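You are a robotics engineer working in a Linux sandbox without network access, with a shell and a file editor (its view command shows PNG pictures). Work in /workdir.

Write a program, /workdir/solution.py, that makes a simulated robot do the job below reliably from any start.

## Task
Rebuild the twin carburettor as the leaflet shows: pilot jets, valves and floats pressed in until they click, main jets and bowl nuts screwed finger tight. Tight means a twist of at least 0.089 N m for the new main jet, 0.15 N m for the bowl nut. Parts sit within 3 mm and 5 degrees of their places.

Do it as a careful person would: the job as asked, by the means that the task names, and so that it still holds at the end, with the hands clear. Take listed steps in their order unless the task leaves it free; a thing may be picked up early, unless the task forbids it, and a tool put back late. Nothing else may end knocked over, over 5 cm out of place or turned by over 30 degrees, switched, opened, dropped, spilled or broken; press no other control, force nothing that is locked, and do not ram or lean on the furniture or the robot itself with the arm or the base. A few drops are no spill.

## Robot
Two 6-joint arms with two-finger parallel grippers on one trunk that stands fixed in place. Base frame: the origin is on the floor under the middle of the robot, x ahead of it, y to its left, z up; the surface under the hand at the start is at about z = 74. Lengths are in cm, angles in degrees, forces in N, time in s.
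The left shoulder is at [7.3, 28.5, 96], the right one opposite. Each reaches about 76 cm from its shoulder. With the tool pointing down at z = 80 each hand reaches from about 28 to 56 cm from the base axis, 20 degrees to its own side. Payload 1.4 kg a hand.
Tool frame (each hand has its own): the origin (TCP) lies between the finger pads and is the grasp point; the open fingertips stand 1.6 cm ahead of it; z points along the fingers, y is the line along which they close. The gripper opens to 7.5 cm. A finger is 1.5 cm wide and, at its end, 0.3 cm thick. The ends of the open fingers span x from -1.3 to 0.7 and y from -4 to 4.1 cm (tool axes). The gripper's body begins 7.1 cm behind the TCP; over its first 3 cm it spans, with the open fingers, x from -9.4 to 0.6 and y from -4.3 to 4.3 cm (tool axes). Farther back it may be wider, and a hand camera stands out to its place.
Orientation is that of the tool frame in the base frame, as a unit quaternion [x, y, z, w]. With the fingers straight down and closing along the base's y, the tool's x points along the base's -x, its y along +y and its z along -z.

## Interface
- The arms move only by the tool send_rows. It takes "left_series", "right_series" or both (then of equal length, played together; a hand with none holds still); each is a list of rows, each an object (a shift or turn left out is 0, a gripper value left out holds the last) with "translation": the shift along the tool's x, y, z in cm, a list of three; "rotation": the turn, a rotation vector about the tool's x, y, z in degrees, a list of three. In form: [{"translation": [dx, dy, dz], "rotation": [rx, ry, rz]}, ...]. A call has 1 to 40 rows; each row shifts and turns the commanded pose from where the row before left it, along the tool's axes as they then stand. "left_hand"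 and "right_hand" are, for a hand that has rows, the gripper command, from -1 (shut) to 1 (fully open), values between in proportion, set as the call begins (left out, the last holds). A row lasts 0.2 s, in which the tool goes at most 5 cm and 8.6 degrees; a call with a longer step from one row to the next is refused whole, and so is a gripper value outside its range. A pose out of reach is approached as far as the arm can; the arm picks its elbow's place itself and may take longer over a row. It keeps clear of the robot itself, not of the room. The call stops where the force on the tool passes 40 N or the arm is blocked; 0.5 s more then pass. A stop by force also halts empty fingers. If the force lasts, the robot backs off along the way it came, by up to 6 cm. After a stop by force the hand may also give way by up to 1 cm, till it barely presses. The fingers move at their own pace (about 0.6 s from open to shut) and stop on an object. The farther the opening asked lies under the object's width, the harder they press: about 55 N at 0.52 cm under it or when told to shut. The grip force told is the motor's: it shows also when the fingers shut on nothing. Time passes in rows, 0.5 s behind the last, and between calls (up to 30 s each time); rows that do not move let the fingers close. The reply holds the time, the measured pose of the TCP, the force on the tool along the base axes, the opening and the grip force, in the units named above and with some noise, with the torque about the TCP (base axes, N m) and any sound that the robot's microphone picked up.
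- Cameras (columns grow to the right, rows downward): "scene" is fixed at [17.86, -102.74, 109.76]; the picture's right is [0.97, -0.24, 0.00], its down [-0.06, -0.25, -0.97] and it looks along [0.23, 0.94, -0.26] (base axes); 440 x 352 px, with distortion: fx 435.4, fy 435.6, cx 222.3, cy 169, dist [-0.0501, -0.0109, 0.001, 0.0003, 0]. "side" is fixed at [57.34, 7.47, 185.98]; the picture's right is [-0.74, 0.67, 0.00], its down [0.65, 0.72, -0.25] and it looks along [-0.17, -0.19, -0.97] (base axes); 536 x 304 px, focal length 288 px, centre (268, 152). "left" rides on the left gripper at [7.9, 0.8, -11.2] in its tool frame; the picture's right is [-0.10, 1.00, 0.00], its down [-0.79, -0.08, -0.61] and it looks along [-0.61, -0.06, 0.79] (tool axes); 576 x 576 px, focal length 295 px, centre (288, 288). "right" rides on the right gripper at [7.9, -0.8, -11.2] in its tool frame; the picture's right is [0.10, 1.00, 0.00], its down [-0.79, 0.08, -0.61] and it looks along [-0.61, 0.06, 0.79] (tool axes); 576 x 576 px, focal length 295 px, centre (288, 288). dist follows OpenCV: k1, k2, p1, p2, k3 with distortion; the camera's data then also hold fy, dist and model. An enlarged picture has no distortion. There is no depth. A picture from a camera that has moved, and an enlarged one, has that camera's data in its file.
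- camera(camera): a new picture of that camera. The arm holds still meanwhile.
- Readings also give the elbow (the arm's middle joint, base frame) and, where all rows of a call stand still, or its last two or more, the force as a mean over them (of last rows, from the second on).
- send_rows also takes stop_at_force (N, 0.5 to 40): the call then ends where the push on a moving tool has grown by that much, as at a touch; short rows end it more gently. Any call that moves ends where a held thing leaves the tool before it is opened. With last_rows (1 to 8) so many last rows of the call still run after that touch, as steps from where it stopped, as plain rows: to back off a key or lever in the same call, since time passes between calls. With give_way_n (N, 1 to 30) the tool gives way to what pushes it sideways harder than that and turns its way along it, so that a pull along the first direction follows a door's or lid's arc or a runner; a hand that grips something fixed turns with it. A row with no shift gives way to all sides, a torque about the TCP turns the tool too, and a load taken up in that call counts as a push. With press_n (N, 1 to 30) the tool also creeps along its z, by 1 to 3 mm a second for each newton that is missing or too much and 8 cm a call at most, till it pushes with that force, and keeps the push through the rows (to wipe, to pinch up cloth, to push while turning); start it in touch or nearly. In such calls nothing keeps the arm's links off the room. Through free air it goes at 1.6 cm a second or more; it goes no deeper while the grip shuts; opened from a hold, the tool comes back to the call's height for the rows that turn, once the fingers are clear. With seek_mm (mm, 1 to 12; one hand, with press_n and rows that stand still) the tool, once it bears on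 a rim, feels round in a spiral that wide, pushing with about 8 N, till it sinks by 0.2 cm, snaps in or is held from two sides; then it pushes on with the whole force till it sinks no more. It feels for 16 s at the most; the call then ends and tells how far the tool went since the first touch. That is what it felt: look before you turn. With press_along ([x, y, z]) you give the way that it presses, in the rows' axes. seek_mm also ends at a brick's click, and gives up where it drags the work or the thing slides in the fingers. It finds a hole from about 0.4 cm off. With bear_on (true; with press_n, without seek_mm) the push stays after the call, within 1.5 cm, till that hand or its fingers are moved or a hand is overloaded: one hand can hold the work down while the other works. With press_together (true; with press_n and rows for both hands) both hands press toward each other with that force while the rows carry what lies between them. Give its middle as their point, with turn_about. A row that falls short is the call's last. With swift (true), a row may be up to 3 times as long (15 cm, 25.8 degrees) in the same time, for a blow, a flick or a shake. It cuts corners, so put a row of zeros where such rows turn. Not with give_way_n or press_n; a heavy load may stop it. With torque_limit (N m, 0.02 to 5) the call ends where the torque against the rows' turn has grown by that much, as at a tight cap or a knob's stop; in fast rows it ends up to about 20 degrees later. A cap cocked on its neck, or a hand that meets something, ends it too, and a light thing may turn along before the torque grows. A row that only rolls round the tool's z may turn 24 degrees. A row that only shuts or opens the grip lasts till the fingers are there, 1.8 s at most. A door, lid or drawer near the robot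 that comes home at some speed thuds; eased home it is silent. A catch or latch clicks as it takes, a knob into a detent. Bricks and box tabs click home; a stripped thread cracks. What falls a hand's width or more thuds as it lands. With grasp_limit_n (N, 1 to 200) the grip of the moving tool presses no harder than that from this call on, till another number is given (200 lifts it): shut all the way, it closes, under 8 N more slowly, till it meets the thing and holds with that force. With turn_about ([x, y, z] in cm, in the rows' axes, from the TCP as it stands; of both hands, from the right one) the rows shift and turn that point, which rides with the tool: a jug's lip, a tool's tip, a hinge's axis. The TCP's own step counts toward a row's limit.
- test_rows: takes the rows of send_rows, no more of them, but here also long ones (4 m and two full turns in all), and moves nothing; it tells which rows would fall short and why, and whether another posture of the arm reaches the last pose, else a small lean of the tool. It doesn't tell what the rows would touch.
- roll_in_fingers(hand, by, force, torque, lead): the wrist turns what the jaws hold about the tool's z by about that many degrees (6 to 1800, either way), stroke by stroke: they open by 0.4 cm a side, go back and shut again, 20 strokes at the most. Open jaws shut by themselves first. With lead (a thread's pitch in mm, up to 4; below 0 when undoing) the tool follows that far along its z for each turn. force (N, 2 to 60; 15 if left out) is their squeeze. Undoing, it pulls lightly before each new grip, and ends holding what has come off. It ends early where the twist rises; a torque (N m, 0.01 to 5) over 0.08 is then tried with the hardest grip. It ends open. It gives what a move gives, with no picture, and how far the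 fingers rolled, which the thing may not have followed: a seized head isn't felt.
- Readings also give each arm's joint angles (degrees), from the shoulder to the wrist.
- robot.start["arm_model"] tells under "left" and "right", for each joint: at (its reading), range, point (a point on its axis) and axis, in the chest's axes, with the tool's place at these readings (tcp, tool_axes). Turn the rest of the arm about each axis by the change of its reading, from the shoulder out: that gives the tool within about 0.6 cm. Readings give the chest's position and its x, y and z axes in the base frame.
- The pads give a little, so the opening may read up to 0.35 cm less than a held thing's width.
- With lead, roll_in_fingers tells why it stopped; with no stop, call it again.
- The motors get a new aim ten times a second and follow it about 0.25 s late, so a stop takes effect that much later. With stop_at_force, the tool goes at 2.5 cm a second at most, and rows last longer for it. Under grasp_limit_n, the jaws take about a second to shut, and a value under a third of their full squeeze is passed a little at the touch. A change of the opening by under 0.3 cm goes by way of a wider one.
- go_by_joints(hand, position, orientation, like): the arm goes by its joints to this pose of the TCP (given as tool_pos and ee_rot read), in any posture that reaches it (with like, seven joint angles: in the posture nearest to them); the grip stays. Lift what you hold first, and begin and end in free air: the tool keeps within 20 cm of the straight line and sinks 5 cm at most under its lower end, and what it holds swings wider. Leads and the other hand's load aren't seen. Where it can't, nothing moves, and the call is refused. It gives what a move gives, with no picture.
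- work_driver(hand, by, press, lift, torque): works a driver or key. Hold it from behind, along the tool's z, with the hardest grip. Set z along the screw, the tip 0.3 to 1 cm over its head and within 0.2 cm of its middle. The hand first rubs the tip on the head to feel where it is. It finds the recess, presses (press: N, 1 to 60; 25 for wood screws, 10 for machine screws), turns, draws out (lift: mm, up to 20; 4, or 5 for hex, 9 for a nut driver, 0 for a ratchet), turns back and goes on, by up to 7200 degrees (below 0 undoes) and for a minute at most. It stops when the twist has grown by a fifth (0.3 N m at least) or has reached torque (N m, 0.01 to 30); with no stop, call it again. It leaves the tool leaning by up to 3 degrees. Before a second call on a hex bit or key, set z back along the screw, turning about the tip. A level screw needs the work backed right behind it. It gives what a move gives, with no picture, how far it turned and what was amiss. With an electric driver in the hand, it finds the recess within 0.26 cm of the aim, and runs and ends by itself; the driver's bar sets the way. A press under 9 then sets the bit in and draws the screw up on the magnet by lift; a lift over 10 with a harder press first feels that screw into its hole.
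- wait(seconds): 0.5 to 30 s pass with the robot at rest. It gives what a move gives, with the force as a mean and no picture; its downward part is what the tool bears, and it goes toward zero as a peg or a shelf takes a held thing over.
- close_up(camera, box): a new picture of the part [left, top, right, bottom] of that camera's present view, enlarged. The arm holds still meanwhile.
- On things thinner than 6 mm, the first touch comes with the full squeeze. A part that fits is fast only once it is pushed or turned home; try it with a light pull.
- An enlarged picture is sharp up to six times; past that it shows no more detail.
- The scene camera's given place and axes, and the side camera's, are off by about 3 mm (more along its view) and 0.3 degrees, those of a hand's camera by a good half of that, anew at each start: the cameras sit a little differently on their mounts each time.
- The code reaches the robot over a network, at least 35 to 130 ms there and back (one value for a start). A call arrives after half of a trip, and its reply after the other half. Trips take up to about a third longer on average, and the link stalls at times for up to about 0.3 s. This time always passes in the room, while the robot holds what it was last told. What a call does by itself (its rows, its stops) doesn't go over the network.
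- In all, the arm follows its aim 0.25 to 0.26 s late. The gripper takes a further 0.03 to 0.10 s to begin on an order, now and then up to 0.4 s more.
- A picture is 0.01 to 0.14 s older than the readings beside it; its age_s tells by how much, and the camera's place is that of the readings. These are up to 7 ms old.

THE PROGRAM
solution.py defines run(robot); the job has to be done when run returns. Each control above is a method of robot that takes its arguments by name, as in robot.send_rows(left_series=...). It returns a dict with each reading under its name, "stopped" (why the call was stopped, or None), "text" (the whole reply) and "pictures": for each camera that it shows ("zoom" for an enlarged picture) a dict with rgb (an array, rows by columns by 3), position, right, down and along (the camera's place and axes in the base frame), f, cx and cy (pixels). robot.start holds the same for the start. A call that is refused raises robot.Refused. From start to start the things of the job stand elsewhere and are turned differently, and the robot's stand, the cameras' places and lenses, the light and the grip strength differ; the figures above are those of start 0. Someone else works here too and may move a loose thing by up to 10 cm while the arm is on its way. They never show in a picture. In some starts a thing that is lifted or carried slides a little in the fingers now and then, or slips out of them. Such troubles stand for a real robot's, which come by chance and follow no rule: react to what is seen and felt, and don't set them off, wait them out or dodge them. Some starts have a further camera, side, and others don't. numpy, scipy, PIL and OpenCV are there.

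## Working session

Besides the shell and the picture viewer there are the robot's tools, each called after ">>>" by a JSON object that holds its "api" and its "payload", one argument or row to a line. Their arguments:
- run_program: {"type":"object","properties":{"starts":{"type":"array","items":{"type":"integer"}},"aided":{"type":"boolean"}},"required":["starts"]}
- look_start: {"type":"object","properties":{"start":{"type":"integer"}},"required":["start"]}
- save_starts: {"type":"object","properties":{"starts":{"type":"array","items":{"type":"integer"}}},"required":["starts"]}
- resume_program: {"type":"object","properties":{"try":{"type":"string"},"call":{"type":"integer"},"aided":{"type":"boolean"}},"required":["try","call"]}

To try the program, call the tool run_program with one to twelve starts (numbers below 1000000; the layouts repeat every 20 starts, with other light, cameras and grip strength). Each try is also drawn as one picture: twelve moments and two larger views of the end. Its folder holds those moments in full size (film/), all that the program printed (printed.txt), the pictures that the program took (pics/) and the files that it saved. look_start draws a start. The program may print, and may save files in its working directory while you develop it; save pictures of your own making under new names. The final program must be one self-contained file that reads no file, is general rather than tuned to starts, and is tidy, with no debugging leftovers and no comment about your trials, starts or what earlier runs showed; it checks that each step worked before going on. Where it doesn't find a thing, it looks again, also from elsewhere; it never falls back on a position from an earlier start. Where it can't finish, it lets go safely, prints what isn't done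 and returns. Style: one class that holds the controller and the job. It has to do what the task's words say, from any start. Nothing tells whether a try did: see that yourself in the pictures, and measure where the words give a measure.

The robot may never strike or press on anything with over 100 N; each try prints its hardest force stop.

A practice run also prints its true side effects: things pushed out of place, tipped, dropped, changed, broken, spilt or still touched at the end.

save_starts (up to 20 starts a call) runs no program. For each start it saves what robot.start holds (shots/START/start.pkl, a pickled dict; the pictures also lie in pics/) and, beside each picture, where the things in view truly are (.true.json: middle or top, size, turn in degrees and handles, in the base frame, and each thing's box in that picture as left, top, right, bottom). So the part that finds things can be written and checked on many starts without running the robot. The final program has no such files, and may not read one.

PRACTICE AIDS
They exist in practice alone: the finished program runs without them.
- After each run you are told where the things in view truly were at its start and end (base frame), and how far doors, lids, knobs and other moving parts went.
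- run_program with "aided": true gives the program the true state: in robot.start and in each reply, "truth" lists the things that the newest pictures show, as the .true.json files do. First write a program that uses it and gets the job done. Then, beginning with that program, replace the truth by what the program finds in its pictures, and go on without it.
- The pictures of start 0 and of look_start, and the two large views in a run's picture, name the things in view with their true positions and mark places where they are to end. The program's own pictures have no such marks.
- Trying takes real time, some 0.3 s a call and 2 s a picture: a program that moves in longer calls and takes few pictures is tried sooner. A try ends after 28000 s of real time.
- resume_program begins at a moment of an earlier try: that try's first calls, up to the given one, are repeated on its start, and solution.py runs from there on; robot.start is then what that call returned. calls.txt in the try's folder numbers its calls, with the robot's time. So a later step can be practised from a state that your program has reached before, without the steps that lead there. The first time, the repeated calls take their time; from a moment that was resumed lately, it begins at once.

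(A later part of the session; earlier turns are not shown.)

>>> {"api": "run_program", "payload": {
  "starts": [210,211,212,213,214,215,216,217,218,219]
}}

```text
start 210: the program ran to its end; ended at 1524 s after 1005 calls; force stops 0; side effects: none; picture: runs/043_start210/film.png
truly, at the start (base frame, cm): twin carburettor middle [46.2, 0.5, 80.2], turned -89.0 degrees; emulsion tube middle [37.8, 20.9, 76.4], turned -87.0 degrees; bowl gasket middle [47.8, 19.0, 75.9], turned -90.0 degrees; carburettor bowl middle [50.6, 36.4, 76.3], turned 9.0 degrees; emulsion tube middle [50.5, -25.0, 76.4], turned 57.0 degrees; bowl gasket middle [47.8, -31.0, 75.9], turned -90.0 degrees; carburettor bowl middle [47.8, -17.4, 76.5], turned 93.0 degrees; new main jet middle [32.2, 26.2, 77.5], turned -90.0 degrees; new pilot jet middle [28.2, 37.8, 75.1], turned -158.0 degrees; float valve middle [36.8, 26.4, 75.7], turned -31.0 degrees; carburettor float middle [35.8, 39.9, 75.2], turned -123.0 degrees; bowl nut middle [32.5, -1.9, 75.9], turned -152.0 degrees; new main jet middle [32.2, -23.8, 77.5], turned -90.0 degrees; new pilot jet middle [26.2, 4.9, 75.1], turned 155.0 degrees; float valve middle [29.8, -7.7, 74.9], turned 108.0 degrees; carburettor float middle [48.1, -44.0, 75.2], turned -163.0 degrees
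truly, at the end (base frame, cm): twin carburettor middle [46.2, 0.5, 80.2], turned -89.0 degrees; emulsion tube middle [46.1, 6.0, 85.7], turned -102.0 degrees; bowl gasket middle [46.1, 5.9, 84.9], turned -89.0 degrees; carburettor bowl middle [46.1, 6.0, 86.7], turned -89.0 degrees; emulsion tube middle [46.2, -5.0, 85.7], turned 114.0 degrees; bowl gasket middle [46.2, -5.0, 84.9], turned -90.0 degrees; carburettor bowl middle [46.2, -5.0, 86.7], turned 90.0 degrees; new main jet middle [46.1, 6.0, 87.4], turned -35.0 degrees; new pilot jet middle [44.3, 5.9, 85.3], turned -149.0 degrees; float valve middle [47.8, 6.0, 84.9], turned -30.0 degrees; carburettor float middle [46.4, 6.0, 85.2], turned -90.0 degrees; bowl nut middle [46.1, 6.0, 87.7], turned -171.0 degrees; new pilot jet middle [44.4, -5.1, 85.3], turned 157.0 degrees; float valve middle [47.9, -5.0, 84.8], turned 108.0 degrees; carburettor float middle [46.5, -5.0, 85.2], turned -89.0 degrees; bowl nut middle [46.2, -5.0, 87.7], turned 121.0 degrees
The carburettor is rebuilt.

start 211: the program ran to its end; ended at 1563 s after 982 calls; force stops 0; side effects: none; picture: runs/043_start211/film.png
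truly, at the start (base frame, cm): twin carburettor middle [43.4, -11.0, 80.2], turned -86.0 degrees; emulsion tube middle [21.3, 26.7, 75.6], turned -16.0 degrees; bowl gasket middle [46.0, 12.9, 75.9], turned -91.0 degrees; carburettor bowl middle [46.2, 22.9, 76.5], turned -91.0 degrees; emulsion tube middle [21.7, -50.3, 75.6], turned 79.0 degrees; bowl gasket middle [43.9, -40.7, 75.9], turned -89.0 degrees; carburettor bowl middle [43.7, -30.7, 76.5], turned -89.0 degrees; new main jet middle [30.6, 20.4, 77.5], turned -91.0 degrees; new pilot jet middle [22.6, -12.7, 75.1], turned -107.0 degrees; float valve middle [26.9, -4.4, 74.9], turned -134.0 degrees; carburettor float middle [42.5, 30.8, 75.5], turned -6.0 degrees; bowl nut middle [26.6, 0.1, 75.9], turned -15.0 degrees; new main jet middle [28.2, -33.8, 77.5], turned -89.0 degrees; new pilot jet middle [23.3, -38.9, 75.1], turned -18.0 degrees; float valve middle [29.3, -50.1, 74.5], turned 1.0 degrees; carburettor float middle [33.5, -35.9, 76.0], turned -95.0 degrees
truly, at the end (base frame, cm): twin carburettor middle [43.4, -11.0, 80.2], turned -86.0 degrees; emulsion tube middle [43.0, -5.5, 85.7], turned 98.0 degrees; bowl gasket middle [43.0, -5.5, 84.9], turned -86.0 degrees; carburettor bowl middle [43.0, -5.5, 86.7], turned -86.0 degrees; bowl gasket middle [43.7, -16.5, 84.9], turned -86.0 degrees; carburettor bowl middle [43.7, -16.4, 86.7], turned -86.0 degrees; new main jet middle [43.0, -5.5, 87.4], turned -90.0 degrees; new pilot jet middle [41.2, -5.6, 85.3], turned -94.0 degrees; float valve middle [44.7, -5.4, 84.9], turned 162.0 degrees; carburettor float middle [43.2, -5.5, 85.2], turned -86.0 degrees; bowl nut middle [43.0, -5.5, 87.7], turned -107.0 degrees; carburettor float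 middle [44.0, -16.4, 85.2], turned -86.0 degrees; bowl nut middle [43.7, -16.4, 87.7], turned 72.0 degrees; carburettor parts board middle [38.1, -35.8, 75.7], turned -89.0 degrees; pebble middle [51.2, 34.7, 74.2], turned -40.0 degrees; carburettor parts board middle [40.3, 18.0, 75.7], turned -91.0 degrees
The carburettor is rebuilt.

start 212: the program ran to its end; ended at 1835 s after 1044 calls; force stops 0; side effects: none; picture: runs/043_start212/film.png
truly, at the start (base frame, cm): twin carburettor middle [41.3, -14.3, 80.2], turned -93.0 degrees; emulsion tube middle [23.0, -11.9, 75.6], turned -53.0 degrees; bowl gasket middle [42.8, 4.0, 75.9], turned -90.0 degrees; carburettor bowl middle [42.6, 23.5, 76.2], turned -178.0 degrees; emulsion tube middle [21.0, -39.2, 75.6], turned 174.0 degrees; bowl gasket middle [42.8, -46.0, 75.9], turned -90.0 degrees; carburettor bowl middle [27.6, -22.9, 75.7], turned 170.0 degrees; new main jet middle [27.2, 11.2, 77.5], turned -90.0 degrees; new pilot jet middle [30.3, 3.0, 75.2], turned -70.0 degrees; float valve middle [28.0, -3.3, 74.9], turned -81.0 degrees; carburettor float middle [27.8, 21.2, 75.5], turned 2.0 degrees; bowl nut middle [35.8, 28.7, 75.9], turned -113.0 degrees; new main jet middle [27.2, -38.8, 77.5], turned -90.0 degrees; new pilot jet middle [39.0, -28.9, 75.1], turned 7.0 degrees; float valve middle [36.7, -40.6, 75.7], turned -173.0 degrees; carburettor float middle [42.2, -35.2, 76.0], turned 121.0 degrees
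truly, at the end (base frame, cm): twin carburettor middle [41.3, -14.3, 80.2], turned -93.0 degrees; emulsion tube middle [41.6, -8.8, 85.7], turned -57.0 degrees; bowl gasket middle [41.6, -8.8, 84.9], turned -93.0 degrees; carburettor bowl middle [41.6, -8.8, 86.7], turned 87.0 degrees; bowl gasket middle [40.9, -19.8, 84.9], turned -94.0 degrees; carburettor bowl middle [41.0, -19.7, 86.7], turned 86.0 degrees; new main jet middle [41.6, -8.8, 87.4], turned -34.0 degrees; new pilot jet middle [39.8, -8.7, 85.3], turned -19.0 degrees; float valve middle [43.3, -8.9, 84.9], turned -133.0 degrees; carburettor float middle [41.8, -8.8, 85.2], turned -93.0 degrees; bowl nut middle [41.6, -8.8, 87.7], turned 123.0 degrees; new pilot jet middle [39.2, -19.7, 85.3], turned 7.0 degrees; float valve middle [42.6, -19.9, 84.8], turned -126.0 degrees; carburettor float middle [41.2, -19.8, 85.2], turned -94.0 degrees; bowl nut middle [41.0, -19.8, 87.7], turned -116.0 degrees; carburettor parts board middle [37.0, -41.0, 75.7], turned -90.0 degrees
Setback: stopped in row 23 (left hand): the held thing left the tool; the commanded pose is now the measured one
The carburettor is rebuilt.

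start 213: the program ran to its end; ended at 1708 s after 1078 calls; force stops 0; side effects: none; picture: runs/043_start213/film.png
truly, at the start (base frame, cm): twin carburettor middle [42.2, -0.8, 80.2], turned -88.0 degrees; emulsion tube middle [29.6, 22.8, 76.4], turned 140.0 degrees; bowl gasket middle [42.8, 19.0, 75.9], turned -90.0 degrees; carburettor bowl middle [43.6, 35.1, 76.4], turned -167.0 degrees; emulsion tube middle [27.9, -40.3, 75.6], turned -113.0 degrees; bowl gasket middle [41.1, -30.3, 75.9], turned -85.0 degrees; carburettor bowl middle [40.2, -20.3, 76.5], turned -85.0 degrees; new main jet middle [27.2, 26.2, 77.5], turned -90.0 degrees; new pilot jet middle [24.7, 12.4, 75.1], turned -112.0 degrees; float valve middle [36.5, 34.9, 74.9], turned -167.0 degrees; carburettor float middle [26.7, 40.4, 75.2], turned -96.0 degrees; bowl nut middle [27.6, 6.4, 75.9], turned -72.0 degrees; new main jet middle [25.0, -24.5, 77.5], turned -85.0 degrees; new pilot jet middle [35.5, -39.1, 75.1], turned 143.0 degrees; float valve middle [30.7, -29.6, 75.7], turned -83.0 degrees; carburettor float middle [25.7, -0.1, 75.2], turned 107.0 degrees
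truly, at the end (base frame, cm): twin carburettor middle [42.2, -0.8, 80.2], turned -88.0 degrees; emulsion tube middle [42.0, 4.7, 85.7], turned 158.0 degrees; bowl gasket middle [41.9, 4.7, 84.9], turned -88.0 degrees; carburettor bowl middle [42.0, 4.7, 86.7], turned 92.0 degrees; emulsion tube middle [42.4, -6.3, 85.7], turned -95.0 degrees; bowl gasket middle [42.4, -6.3, 84.9], turned -88.0 degrees; carburettor bowl middle [42.4, -6.3, 86.7], turned -89.0 degrees; new main jet middle [42.0, 4.7, 87.4], turned -31.0 degrees; new pilot jet middle [40.2, 4.6, 85.3], turned -89.0 degrees; float valve middle [43.7, 4.8, 84.9], turned -160.0 degrees; carburettor float middle [42.2, 4.7, 85.2], turned -88.0 degrees; bowl nut middle [42.0, 4.7, 87.7], turned -53.0 degrees; carburettor float middle [42.6, -6.3, 85.2], turned -88.0 degrees; bowl nut middle [42.4, -6.3, 87.7], turned -171.0 degrees; fallen leaf middle [25.5, 54.2, 74.2], turned -125.0 degrees; fallen leaf middle [32.0, 63.0, 74.2], turned 153.0 degrees
The carburettor is rebuilt.

start 214: the program ran to its end; ended at 1652 s after 1086 calls; force stops 0; side effects: none; picture: runs/043_start214/film.png
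truly, at the start (base frame, cm): twin carburettor middle [49.9, 4.1, 80.2], turned 104.0 degrees; emulsion tube middle [26.4, 38.9, 75.6], turned -147.0 degrees; bowl gasket middle [50.6, 26.0, 75.9], turned -97.0 degrees; carburettor bowl middle [45.4, 44.6, 76.3], turned 30.0 degrees; emulsion tube middle [30.8, 2.1, 75.6], turned -51.0 degrees; bowl gasket middle [49.5, -26.8, 75.9], turned -90.0 degrees; carburettor bowl middle [50.5, -16.8, 76.5], turned -113.0 degrees; new main jet middle [35.9, 35.0, 77.5], turned -97.0 degrees; new pilot jet middle [40.7, 30.1, 75.9], turned -6.0 degrees; float valve middle [29.4, 43.5, 74.9], turned 144.0 degrees; carburettor float middle [32.9, 15.2, 75.2], turned -89.0 degrees; bowl nut middle [42.6, 33.8, 76.7], turned -122.0 degrees; new main jet middle [33.9, -19.6, 77.5], turned -90.0 degrees; new pilot jet middle [27.7, 2.5, 75.1], turned -49.0 degrees; float valve middle [28.7, -26.4, 74.9], turned 21.0 degrees; carburettor float middle [39.7, -16.8, 76.0], turned -90.0 degrees
truly, at the end (base frame, cm): twin carburettor middle [49.8, 4.0, 80.2], turned 104.0 degrees; emulsion tube middle [48.5, 9.4, 85.7], turned 149.0 degrees; bowl gasket middle [48.5, 9.4, 84.9], turned -77.0 degrees; carburettor bowl middle [48.5, 9.4, 86.7], turned -77.0 degrees; emulsion tube middle [51.2, -1.3, 85.7], turned -77.0 degrees; bowl gasket middle [51.1, -1.3, 84.9], turned -76.0 degrees; carburettor bowl middle [51.2, -1.3, 86.7], turned -77.0 degrees; new main jet middle [48.5, 9.4, 87.4], turned -68.0 degrees; new pilot jet middle [50.3, 9.8, 85.3], turned 3.0 degrees; float valve middle [46.9, 9.0, 84.9], turned -112.0 degrees; carburettor float middle [48.3, 9.3, 85.2], turned 104.0 degrees; bowl nut middle [48.5, 9.4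, 87.7], turned 142.0 degrees; new pilot jet middle [52.9, -0.9, 85.3], turned -42.0 degrees; carburettor float middle [50.9, -1.4, 85.2], turned 104.0 degrees; bowl nut middle [51.1, -1.3, 87.7], turned 19.0 degrees; fallen leaf middle [30.5, 59.2, 74.2], turned -125.0 degrees
The carburettor is rebuilt.

start 215: the program ran to its end; ended at 1789 s after 1091 calls; force stops 0; side effects: none; picture: runs/043_start215/film.png
truly, at the start (base frame, cm): twin carburettor middle [45.1, -5.5, 80.2], turned -86.0 degrees; emulsion tube middle [45.8, 32.7, 75.6], turned 116.0 degrees; bowl gasket middle [47.8, 14.0, 75.9], turned -90.0 degrees; carburettor bowl middle [36.5, 31.9, 76.2], turned 82.0 degrees; emulsion tube middle [28.2, -33.7, 75.6], turned 93.0 degrees; bowl gasket middle [49.5, -36.6, 75.9], turned -90.0 degrees; carburettor bowl middle [47.1, -24.5, 76.5], turned -61.0 degrees; new main jet middle [32.2, 21.2, 77.5], turned -90.0 degrees; new pilot jet middle [47.5, 8.6, 75.1], turned 112.0 degrees; float valve middle [29.0, 1.1, 74.9], turned -47.0 degrees; carburettor float middle [51.9, 28.8, 75.7], turned -90.0 degrees; bowl nut middle [48.5, 20.8, 76.7], turned 153.0 degrees; new main jet middle [33.9, -29.3, 77.5], turned -90.0 degrees; new pilot jet middle [51.2, -42.3, 75.1], turned -116.0 degrees; float valve middle [30.0, -39.1, 74.5], turned 145.0 degrees; carburettor float middle [31.0, -11.9, 75.2], turned -160.0 degrees
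truly, at the end (base frame, cm): twin carburettor middle [45.3, -5.5, 80.2], turned -86.0 degrees; emulsion tube middle [44.9, 0.0, 85.7], turned 132.0 degrees; bowl gasket middle [44.9, 0.0, 84.9], turned -86.0 degrees; carburettor bowl middle [45.0, 0.0, 86.7], turned 94.0 degrees; bowl gasket middle [45.6, -11.0, 84.9], turned -86.0 degrees; carburettor bowl middle [45.7, -11.0, 86.7], turned -86.0 degrees; new main jet middle [44.9, 0.0, 87.4], turned -31.0 degrees; new pilot jet middle [43.1, -0.1, 85.3], turned 110.0 degrees; carburettor float middle [45.1, 0.0, 85.2], turned -86.0 degrees; bowl nut middle [44.9, 0.0, 87.7], turned 70.0 degrees; carburettor float middle [45.9, -11.0, 85.2], turned -86.0 degrees; bowl nut middle [45.6, -11.0, 87.7], turned 11.0 degrees; fallen leaf middle [30.5, 49.2, 74.2], turned -125.0 degrees; fallen leaf middle [37.0, 58.0, 74.2], turned 153.0 degrees; carburettor parts board middle [43.7, -31.5, 75.7], turned -90.0 degrees; carburettor parts board middle [42.0, 19.0, 75.7], turned -90.0 degrees
The carburettor is rebuilt.

start 216: the program ran to its end; ended at 1677 s after 989 calls; force stops 0; side effects: none; picture: runs/043_start216/film.png
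truly, at the start (base frame, cm): twin carburettor middle [39.2, -5.3, 80.2], turned -85.0 degrees; emulsion tube middle [28.3, -6.4, 75.6], turned 169.0 degrees; bowl gasket middle [43.1, 15.6, 75.9], turned -89.0 degrees; carburettor bowl middle [46.1, 30.3, 76.5], turned 132.0 degrees; emulsion tube middle [29.1, 3.5, 75.6], turned 171.0 degrees; bowl gasket middle [41.5, -33.7, 75.9], turned -88.0 degrees; carburettor bowl middle [41.2, -23.7, 76.5], turned -88.0 degrees; new main jet middle [27.3, 22.5, 77.5], turned -89.0 degrees; new pilot jet middle [29.4, -14.0, 75.1], turned -45.0 degrees; float valve middle [32.8, 20.4, 75.7], turned 77.0 degrees; carburettor float middle [26.1, 38.0, 75.2], turned -11.0 degrees; bowl nut middle [24.2, 0.4, 75.9], turned 15.0 degrees; new main jet middle [25.7, -26.9, 77.5], turned -88.0 degrees; new pilot jet middle [44.5, -39.1, 75.1], turned -113.0 degrees; float valve middle [37.4, -39.6, 74.5], turned 60.0 degrees; carburettor float middle [31.5, -24.0, 76.0], turned -88.0 degrees
truly, at the end (base frame, cm): twin carburettor middle [39.2, -5.2, 80.2], turned -85.0 degrees; emulsion tube middle [39.7, -10.7, 85.7], turned 151.0 degrees; bowl gasket middle [38.7, 0.3, 84.9], turned -85.0 degrees; carburettor bowl middle [38.7, 0.2, 86.7], turned 95.0 degrees; emulsion tube middle [38.7, 0.2, 85.7], turned 166.0 degrees; bowl gasket middle [39.7, -10.8, 84.9], turned -85.0 degrees; carburettor bowl middle [39.7, -10.7, 86.7], turned -85.0 degrees; new main jet middle [38.7, 0.2, 87.4], turned -24.0 degrees; new pilot jet middle [36.9, 0.1, 85.3], turned -50.0 degrees; float valve middle [40.4, 0.4, 84.9], turned 26.0 degrees; carburettor float middle [39.0, 0.3, 85.2], turned -85.0 degrees; bowl nut middle [38.7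, 0.2, 87.7], turned -46.0 degrees; carburettor float middle [39.9, -10.7, 85.2], turned -85.0 degrees; bowl nut middle [39.7, -10.7, 87.7], turned -108.0 degrees; fallen leaf middle [32.0, 58.0, 74.2], turned 153.0 degrees; carburettor parts board middle [35.5, -28.8, 75.7], turned -88.0 degrees
Setback: the float valve lies awkwardly in the fingers
The carburettor is rebuilt.

start 217: the program ran to its end; ended at 2235 s after 1428 calls; force stops 0; side effects: none; picture: runs/043_start217/film.png
truly, at the start (base frame, cm): twin carburettor middle [53.8, 3.6, 80.2], turned -109.0 degrees; emulsion tube middle [49.1, 43.8, 75.6], turned 9.0 degrees; bowl gasket middle [52.8, 24.0, 75.9], turned -90.0 degrees; carburettor bowl middle [40.2, 49.1, 75.7], turned -174.0 degrees; emulsion tube middle [55.7, -13.0, 76.4], turned 168.0 degrees; bowl gasket middle [52.8, -26.0, 75.9], turned -90.0 degrees; carburettor bowl middle [40.1, -40.2, 75.7], turned -145.0 degrees; new main jet middle [37.2, 31.2, 77.5], turned -90.0 degrees; new pilot jet middle [33.9, 33.1, 75.1], turned -146.0 degrees; float valve middle [33.1, 28.5, 74.9], turned -79.0 degrees; carburettor float middle [35.7, 14.4, 75.2], turned -172.0 degrees; bowl nut middle [37.0, 7.4, 75.9], turned -157.0 degrees; new main jet middle [37.2, -18.8, 77.5], turned -90.0 degrees; new pilot jet middle [33.2, 7.6, 75.1], turned -116.0 degrees; float valve middle [32.6, -25.8, 74.5], turned 92.0 degrees; carburettor float middle [34.9, -1.1, 75.2], turned -173.0 degrees
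truly, at the end (base frame, cm): twin carburettor middle [50.3, 5.0, 80.2], turned -122.0 degrees; emulsion tube middle [53.2, 9.7, 85.7], turned -117.0 degrees; bowl gasket middle [53.3, 9.7, 84.9], turned -122.0 degrees; carburettor bowl middle [53.3, 9.7, 86.7], turned 57.0 degrees; bowl gasket middle [47.2, 0.4, 84.9], turned -122.0 degrees; carburettor bowl middle [47.2, 0.4, 86.7], turned -123.0 degrees; new main jet middle [53.2, 9.7, 87.4], turned -131.0 degrees; new pilot jet middle [51.7, 10.7, 85.3], turned 107.0 degrees; float valve middle [54.6, 8.8, 85.0], turned -104.0 degrees; carburettor float middle [53.4, 9.6, 85.2], turned -123.0 degrees; bowl nut middle [53.2, 9.7, 87.7], turned 152.0 degrees; new main jet middle [47.3, 0.4, 87.4], turned -55.0 degrees; new pilot jet middle [45.8, 1.4, 85.3], turned -143.0 degrees; carburettor float middle [47.5, 0.3, 85.2], turned -122.0 degrees; bowl nut middle [47.3, 0.4, 87.7], turned -30.0 degrees; carburettor parts board middle [47.0, 29.0, 75.7], turned -90.0 degrees
Setback: the main jet is not seen on its thread
Setback: the main jet is not seen on its thread
Setback: something holds the hand up
Setback: the bowl nut is not seen on its thread
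The carburettor is rebuilt.

start 218: the program ran to its end; ended at 3583 s after 1306 calls; force stops 0; side effects: none; picture: runs/043_start218/film.png
truly, at the start (base frame, cm): twin carburettor middle [42.6, -10.9, 80.2], turned -87.0 degrees; emulsion tube middle [26.7, -7.9, 75.6], turned -46.0 degrees; bowl gasket middle [43.3, 8.5, 75.9], turned -91.0 degrees; carburettor bowl middle [46.8, 20.2, 76.5], turned -58.0 degrees; emulsion tube middle [32.8, -0.8, 75.6], turned 93.0 degrees; bowl gasket middle [42.8, -41.0, 75.9], turned -90.0 degrees; carburettor bowl middle [42.8, -31.0, 76.5], turned -90.0 degrees; new main jet middle [27.8, 15.9, 77.5], turned -91.0 degrees; new pilot jet middle [32.0, 12.6, 75.9], turned 166.0 degrees; float valve middle [35.0, 15.3, 75.7], turned 62.0 degrees; carburettor float middle [33.5, 32.5, 75.2], turned -99.0 degrees; bowl nut middle [22.1, 21.6, 75.9], turned -139.0 degrees; new main jet middle [27.2, -33.8, 77.5], turned -90.0 degrees; new pilot jet middle [27.4, -24.5, 75.1], turned -34.0 degrees; float valve middle [23.6, -44.9, 74.9], turned -5.0 degrees; carburettor float middle [24.7, -17.0, 75.2], turned 130.0 degrees
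truly, at the end (base frame, cm): twin carburettor middle [42.6, -10.9, 80.2], turned -87.0 degrees; emulsion tube middle [42.8, -16.4, 85.7], turned -122.0 degrees; bowl gasket middle [43.3, 8.5, 75.9], turned -91.0 degrees; carburettor bowl middle [46.8, 20.2, 76.5], turned -58.0 degrees; emulsion tube middle [42.4, -5.4, 85.7], turned 87.0 degrees; bowl gasket middle [42.8, -41.0, 75.9], turned -90.0 degrees; carburettor bowl middle [42.8, -31.0, 76.5], turned -90.0 degrees; new main jet middle [27.8, 15.9, 77.5], turned -91.0 degrees; new pilot jet middle [40.5, -5.5, 85.3], turned -66.0 degrees; float valve middle [35.0, 15.3, 75.7], turned 62.0 degrees; carburettor float middle [33.5, 32.5, 75.2], turned -99.0 degrees; bowl nut middle [22.1, 21.6, 75.9], turned -139.0 degrees; new main jet middle [27.2, -33.8, 77.5], turned -90.0 degrees; new pilot jet middle [31.6, -24.9, 74.4], turned -114.0 degrees; float valve middle [23.6, -44.9, 74.9], turned -5.0 degrees; carburettor float middle [31.0, -17.7, 75.2], turned 127.0 degrees
Setback: the fingers missed the emulsion tube
Setback: the emulsion tube is not where it was
Setback: the fingers missed the emulsion tube
Setback: the fingers missed the emulsion tube
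Setback: the fingers missed the emulsion tube
Setback: the fingers missed the pilot jet
Setback: the fingers missed the pilot jet
Setback: the fingers missed the pilot jet
Setback: the pilot jet is not where it was
Setback: the fingers missed the pilot jet
Setback: the fingers missed the pilot jet
Setback: the pilot jet is not where it was
Setback: the fingers missed the pilot jet
Setback: the fingers missed the pilot jet
Setback: something holds the hand up
Setback: something holds the hand up
Setback: something holds the hand up
Setback: something holds the hand up
Setback: something holds the hand up
Setback: something holds the hand up
Setback: something holds the hand up
Setback: something holds the hand up
Not done: right pilot jet, left float valve, right float valve, left main jet, right main jet, left float, right float, left gasket, right gasket, left bowl, right bowl, left bowl nut, right bowl nut

start 219: the program ran to its end; ended at 2780 s after 1510 calls; force stops 0; side effects: none; picture: runs/043_start219/film.png
truly, at the start (base frame, cm): twin carburettor middle [47.7, -5.4, 80.2], turned 52.0 degrees; emulsion tube middle [49.0, 34.4, 75.6], turned -159.0 degrees; bowl gasket middle [57.8, 14.0, 75.9], turned -90.0 degrees; carburettor bowl middle [61.5, 29.8, 76.4], turned 153.0 degrees; emulsion tube middle [41.7, -18.9, 74.5], turned -157.0 degrees; bowl gasket middle [57.8, -36.0, 75.9], turned -90.0 degrees; carburettor bowl middle [48.2, -25.0, 76.5], turned 179.0 degrees; new main jet middle [42.2, 21.2, 77.5], turned -90.0 degrees; new pilot jet middle [51.0, 29.7, 74.8], turned -18.0 degrees; float valve middle [44.7, 30.0, 74.5], turned 62.0 degrees; carburettor float middle [48.1, 24.0, 76.0], turned -90.0 degrees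; bowl nut middle [48.3, 18.1, 76.7], turned -139.0 degrees; new main jet middle [42.2, -28.8, 77.5], turned -90.0 degrees; new pilot jet middle [37.6, -35.2, 75.1], turned 154.0 degrees; float valve middle [54.0, -41.7, 74.9], turned 175.0 degrees; carburettor float middle [42.5, -48.2, 75.2], turned 88.0 degrees
truly, at the end (base frame, cm): twin carburettor middle [47.7, -5.4, 80.2], turned 52.0 degrees; emulsion tube middle [51.1, -1.1, 85.7], turned -143.0 degrees; bowl gasket middle [51.1, -1.1, 84.9], turned -128.0 degrees; carburettor bowl middle [51.1, -1.1, 86.7], turned 52.0 degrees; bowl gasket middle [44.3, -9.7, 84.9], turned -129.0 degrees; carburettor bowl middle [44.2, -9.7, 86.7], turned 51.0 degrees; new main jet middle [51.1, -1.1, 87.4], turned 50.0 degrees; new pilot jet middle [52.5, -2.2, 85.3], turned 15.0 degrees; float valve middle [49.8, 0.0, 84.9], turned -1.0 degrees; carburettor float middle [50.9, -0.9, 85.2], turned 52.0 degrees; bowl nut middle [51.1, -1.1, 87.7], turned 149.0 degrees; carburettor float middle [44.1, -9.6, 85.2], turned 52.0 degrees; bowl nut middle [44.3, -9.7, 87.7], turned -10.0 degrees; fallen leaf middle [40.5, 49.2, 74.2], turned -125.0 degrees; fallen leaf middle [47.0, 58.0, 74.2], turned 153.0 degrees; carburettor parts board middle [52.0, -31.0, 75.7], turned -90.0 degrees
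Setback: the fingers missed the float valve
Setback: the float valve is not where it was
Setback: the float valve is not where it was
Setback: a board was in the way of the float valve
Setback: stopped in row 7 (right hand): the held thing left the tool; the commanded pose is now the measured one
The carburettor is rebuilt.
```

```bash
cd /workdir; ls runs/043_start218; cat runs/043_start218/printed.txt; wc -l runs/043_start218/calls.txt; ls runs/043_start218/pics | wc -l; wc -l src/*
```

```text
calls.txt
film
film.png
pics
printed.txt
solution.py
Setback: the fingers missed the emulsion tube
Setback: the emulsion tube is not where it was
Setback: the fingers missed the emulsion tube
Setback: the fingers missed the emulsion tube
Setback: the fingers missed the emulsion tube
Setback: the fingers missed the pilot jet
Setback: the fingers missed the pilot jet
Setback: the fingers missed the pilot jet
Setback: the pilot jet is not where it was
Setback: the fingers missed the pilot jet
Setback: the fingers missed the pilot jet
Setback: the pilot jet is not where it was
Setback: the fingers missed the pilot jet
Setback: the fingers missed the pilot jet
Setback: something holds the hand up
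Setback: something holds the hand up
Setback: something holds the hand up
Setback: something holds the hand up
Setback: something holds the hand up
Setback: something holds the hand up
Setback: something holds the hand up
Setback: something holds the hand up
Not done: right pilot jet, left float valve, right float valve, left main jet, right main jet, left float, right float, left gasket, right gasket, left bowl, right bowl, left bowl nut, right bowl nut
1306 runs/043_start218/calls.txt
1138
   219 src/a_geometry.py
   121 src/b_shapes.py
   152 src/c_vision.py
   259 src/d_things.py
    91 src/e_calibration.py
   473 src/f_finding.py
   362 src/g_planning.py
   159 src/h_control.py
   464 src/i_handling.py
   146 src/j_job.py
  2446 total
```

```bash
cd /workdir; cat src/h_control.py
```

```text
from g_planning import *


# ---------------------------------------------------------------- the robot and the job

# How far (cm) the arm gives for each N that it bears down, without showing it in its readings.
GIVE = 0.025

# Poses of the left tool as x, y, z, yaw and pitch; the right one mirrors them.
PARKED = (22, 45, 100, 43, 5)
OUTLOOKS = ((26, 42, 100, 0, 0), (38, 44, 103, 10, 22), (41, 38, 100, -75, 20), (40, 26, 101, 75, 25),
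            (40, 17, 104, -10, 27), (42, 5, 102, -75, 25), (27, 12, 100, 0, 0), (33, 14, 97, -110, 0))


class Rebuilder:
    """Drives the two arms and does the job. A step that does not work out raises RuntimeError."""

    def __init__(self, robot):
        self.robot, self.reading = robot, robot.start
        self.arms = {hand: Record(hand=hand, trim=np.zeros(len(TRIM_SPREAD)), swing=0.0, joints=None, command=None,
                                  lag=np.zeros(6), held=None, mishaps=[]) for hand in HANDS}
        self.things, self.carb, self.outdated = [OWN_STAND], None, True
        self.step, self.clicks, self.vain_searches = None, {}, 0
        self.chance, self.inspected, self.board_slid = np.random.default_rng(0), [], False
        self.note(robot.start)
        for arm in self.arms.values():
            arm.mount = arm.given_mount = inverse(arm.read) @ camera_pose(robot.start["pictures"][arm.hand])

    # ------------------------------------------------------------ moving

    @property
    def clicked(self):
        """Whether the part of the present step has been heard to click in, and not to pop out again."""
        return self.clicks.get(self.step, False)

    def note(self, reading):
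        self.reading = reading
        for sound in re.findall("snap|click|pop", " ".join(re.findall("(?m)^heard.*", reading.get("text", "")))):
            self.clicks[self.step] = sound != "pop"
        for hand, arm in self.arms.items():
            arm.read = shift(*reading[hand + "_tool_pos"])
            arm.read[:3, :3] = Rotation.from_quat(reading[hand + "_ee_rot"]).as_matrix()
            joints = backward(hand, arm.read)
            if arm.joints is not None:
                arm.swing = float(np.clip(arm.swing + math.degrees(joints[0] - arm.joints[0]) / 0.105, -1, 1))
            arm.joints, arm.opening = joints, reading[hand + "_opening"]
            arm.tool = true_tool(hand, arm.trim, joints, arm.swing)

    def send(self, arm, poses, opening=None, pace=4.0, rest=0, load=0, **options):
        """Leads the tool through these true poses, by at most pace (cm) a row, and then rests for some rows.

        load: the push (N) with which the pads are to bear down there; the soft joints are wound up by that much.
        Tells whether it got through; a stop is a failure, except at a torque limit or a part that has clicked home.
        """
        steps, command = [], arm.joints if arm.command is None else arm.command
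        last = forward(arm.hand, command + arm.lag)
        for pose in poses:
            before, command = command, read_joints(arm.hand, arm.trim, eased(arm, pose), arm.swing)
            if load:
                torques = load_torques(arm.hand, backward(arm.hand, pose), apply(pose, PAD), -load * UP)
                command += torques / JOINT_STIFFNESS
            arm.lag = dragged(arm.lag, command, 3 * (command - before))
            aim = forward(arm.hand, command + arm.lag)
            whole = offset(last, aim)
            for between in blend(last, aim, max(1, math.ceil(max(length(whole[:3]) / pace, length(whole[3:]) / 8.4)))):
                steps.append(offset(last, between))
                last = between
        if poses:
            arm.command = command if load else None
        rows = [{"translation": step[:3].tolist(), "rotation": step[3:].tolist()}
                for step in steps + [np.zeros(6)] * rest]
        if opening is not None:
            options[arm.hand + "_hand"] = min(1.0, opening / 3.75 - 1)
        for first in range(0, len(rows), 40):
            self.note(self.robot.send_rows(**{arm.hand + "_series": rows[first:first + 40]}, **options))
            if why := self.reading["stopped"]:
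                arm.command, arm.lag = None, np.zeros(6)
                if "torque grew" in why or load and self.clicked and "blocked" in why:
                    return False
                raise RuntimeError(why)
        arm.lag = dragged(arm.lag, command, 0.4 * (command - arm.joints))
        return True

    def swing_to(self, arm, pose, **options):
        start, end = backward(arm.hand, arm.tool), backward(arm.hand, pose)
        stages = np.linspace(start, end, 2 + int(np.degrees(abs(end - start).max()) / 5))[1:]
        return self.send(arm, [forward(arm.hand, joints) for joints in stages], **options)

    # ------------------------------------------------------------ seeing

    def picture(self, arm, box):
        taken = self.robot.close_up(camera=arm.hand, box=box)["pictures"]["zoom"]
        view = Record(hand=arm.hand, rgb=np.asarray(taken["rgb"], np.uint8), f=taken["f"], cache={}, swing=arm.swing,
                      centre=np.array([taken["cx"], taken["cy"]]) - 0.5, opening=arm.opening,
                      joints=backward(arm.hand, camera_pose(taken) @ inverse(arm.given_mount)))
        return self.placed(view)

    def placed(self, view):
        """Gives the view the camera's true pose, as far as it is known, and the hand as a screen before it."""
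        arm = self.arms[view.hand]
        view.tool = true_tool(arm.hand, arm.trim, view.joints, view.swing)
        view.pose = true_camera(view, arm.trim, arm.mount)
        view.screens = [(hand_shape(round(view.opening, 1)), view.tool, 0.05)]
        return view

    def look(self, arm, point, width):
        """An enlarged picture about width (cm) across around the point, or None where that is out of sight."""
        lens = self.robot.start["pictures"][arm.hand]
        local, size = apply(inverse(arm.tool @ arm.mount), point), len(lens["rgb"])
        middle = size / 2 + lens["f"] * local[:2] / max(local[2], 1.0)
        if middle.min() < 0 or middle.max() > size:
            return None
        side = int(np.clip(width * lens["f"] * length(local) / local[2] ** 2, size / 6, size))
        left, top = (int(value) for value in np.clip(middle - side / 2, 0, size - side))
        return self.picture(arm, [left, top, left + side, top + side])

    def find_mounts(self, views):
        """Shifts each camera on its hand until the open fingertips are seen where they are."""
        for arm in self.arms.values():
            shifts, tips = [], fingertips(arm.opening)
            own = [self.placed(view) for view in views if view.hand == arm.hand]
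            for pair in zip(own[0:10:2], own[1:10:2]):
                pair = [Record(**{**vars(view), "pose": inverse(view.tool) @ view.pose, "screens": [], "cache": {}})
                        for view in pair]
                found = fit(tips, np.eye(4), pair, [0.2] * 3 + [0] * 3, (0.5, 0.4, 0.3, 0.2, 0.1, 0.05))
                shifts.append(found.pose[:3, 3])
            arm.mount = shift(*-np.median(shifts, axis=0)) @ arm.mount

    def survey(self, scatter):
        """Pictures of the whole bench from both hands, taken from poses that stray by scatter (0 to 1)."""
        views = []
        for arm in self.arms.values():
            self.swing_to(arm, self.outlook(arm, *PARKED), opening=7.5)
        for arm in self.arms.values():
            for outlook in OUTLOOKS:
                pose = self.outlook(arm, *outlook + scatter * self.chance.uniform(-1, 1, 5) * [0, 4, 0, 15, 0])
                self.swing_to(arm, forward(arm.hand, within_reach(arm.hand, pose)) if scatter else pose, rest=3)
                views += [self.picture(arm, [left, 0, left + 300, 300]) for left in (0, 276)]
            self.swing_to(arm, self.outlook(arm, *PARKED))
        return views

    def calibrate(self, views):
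        """Finds the joints' offsets and the cameras' true places, and corrects the views by them."""
        self.find_mounts(views)
        matches = bench_matches(views)
        if len(matches) < 60:
            raise RuntimeError("the bench shows too little pattern to calibrate the arms")
        trims = solve_trims(views, matches, {hand: arm.mount for hand, arm in self.arms.items()})
        for hand, arm in self.arms.items():
            arm.trim = trims[hand]
        self.find_mounts(views)
        self.note(self.reading)
        for view in views:
            self.placed(view)

    @staticmethod
    def outlook(arm, x, y, z, yaw, pitch):
        side = 1 if arm.hand == "left" else -1
        return shift(x, side * y, z) @ pointing(side * yaw, pitch)
```

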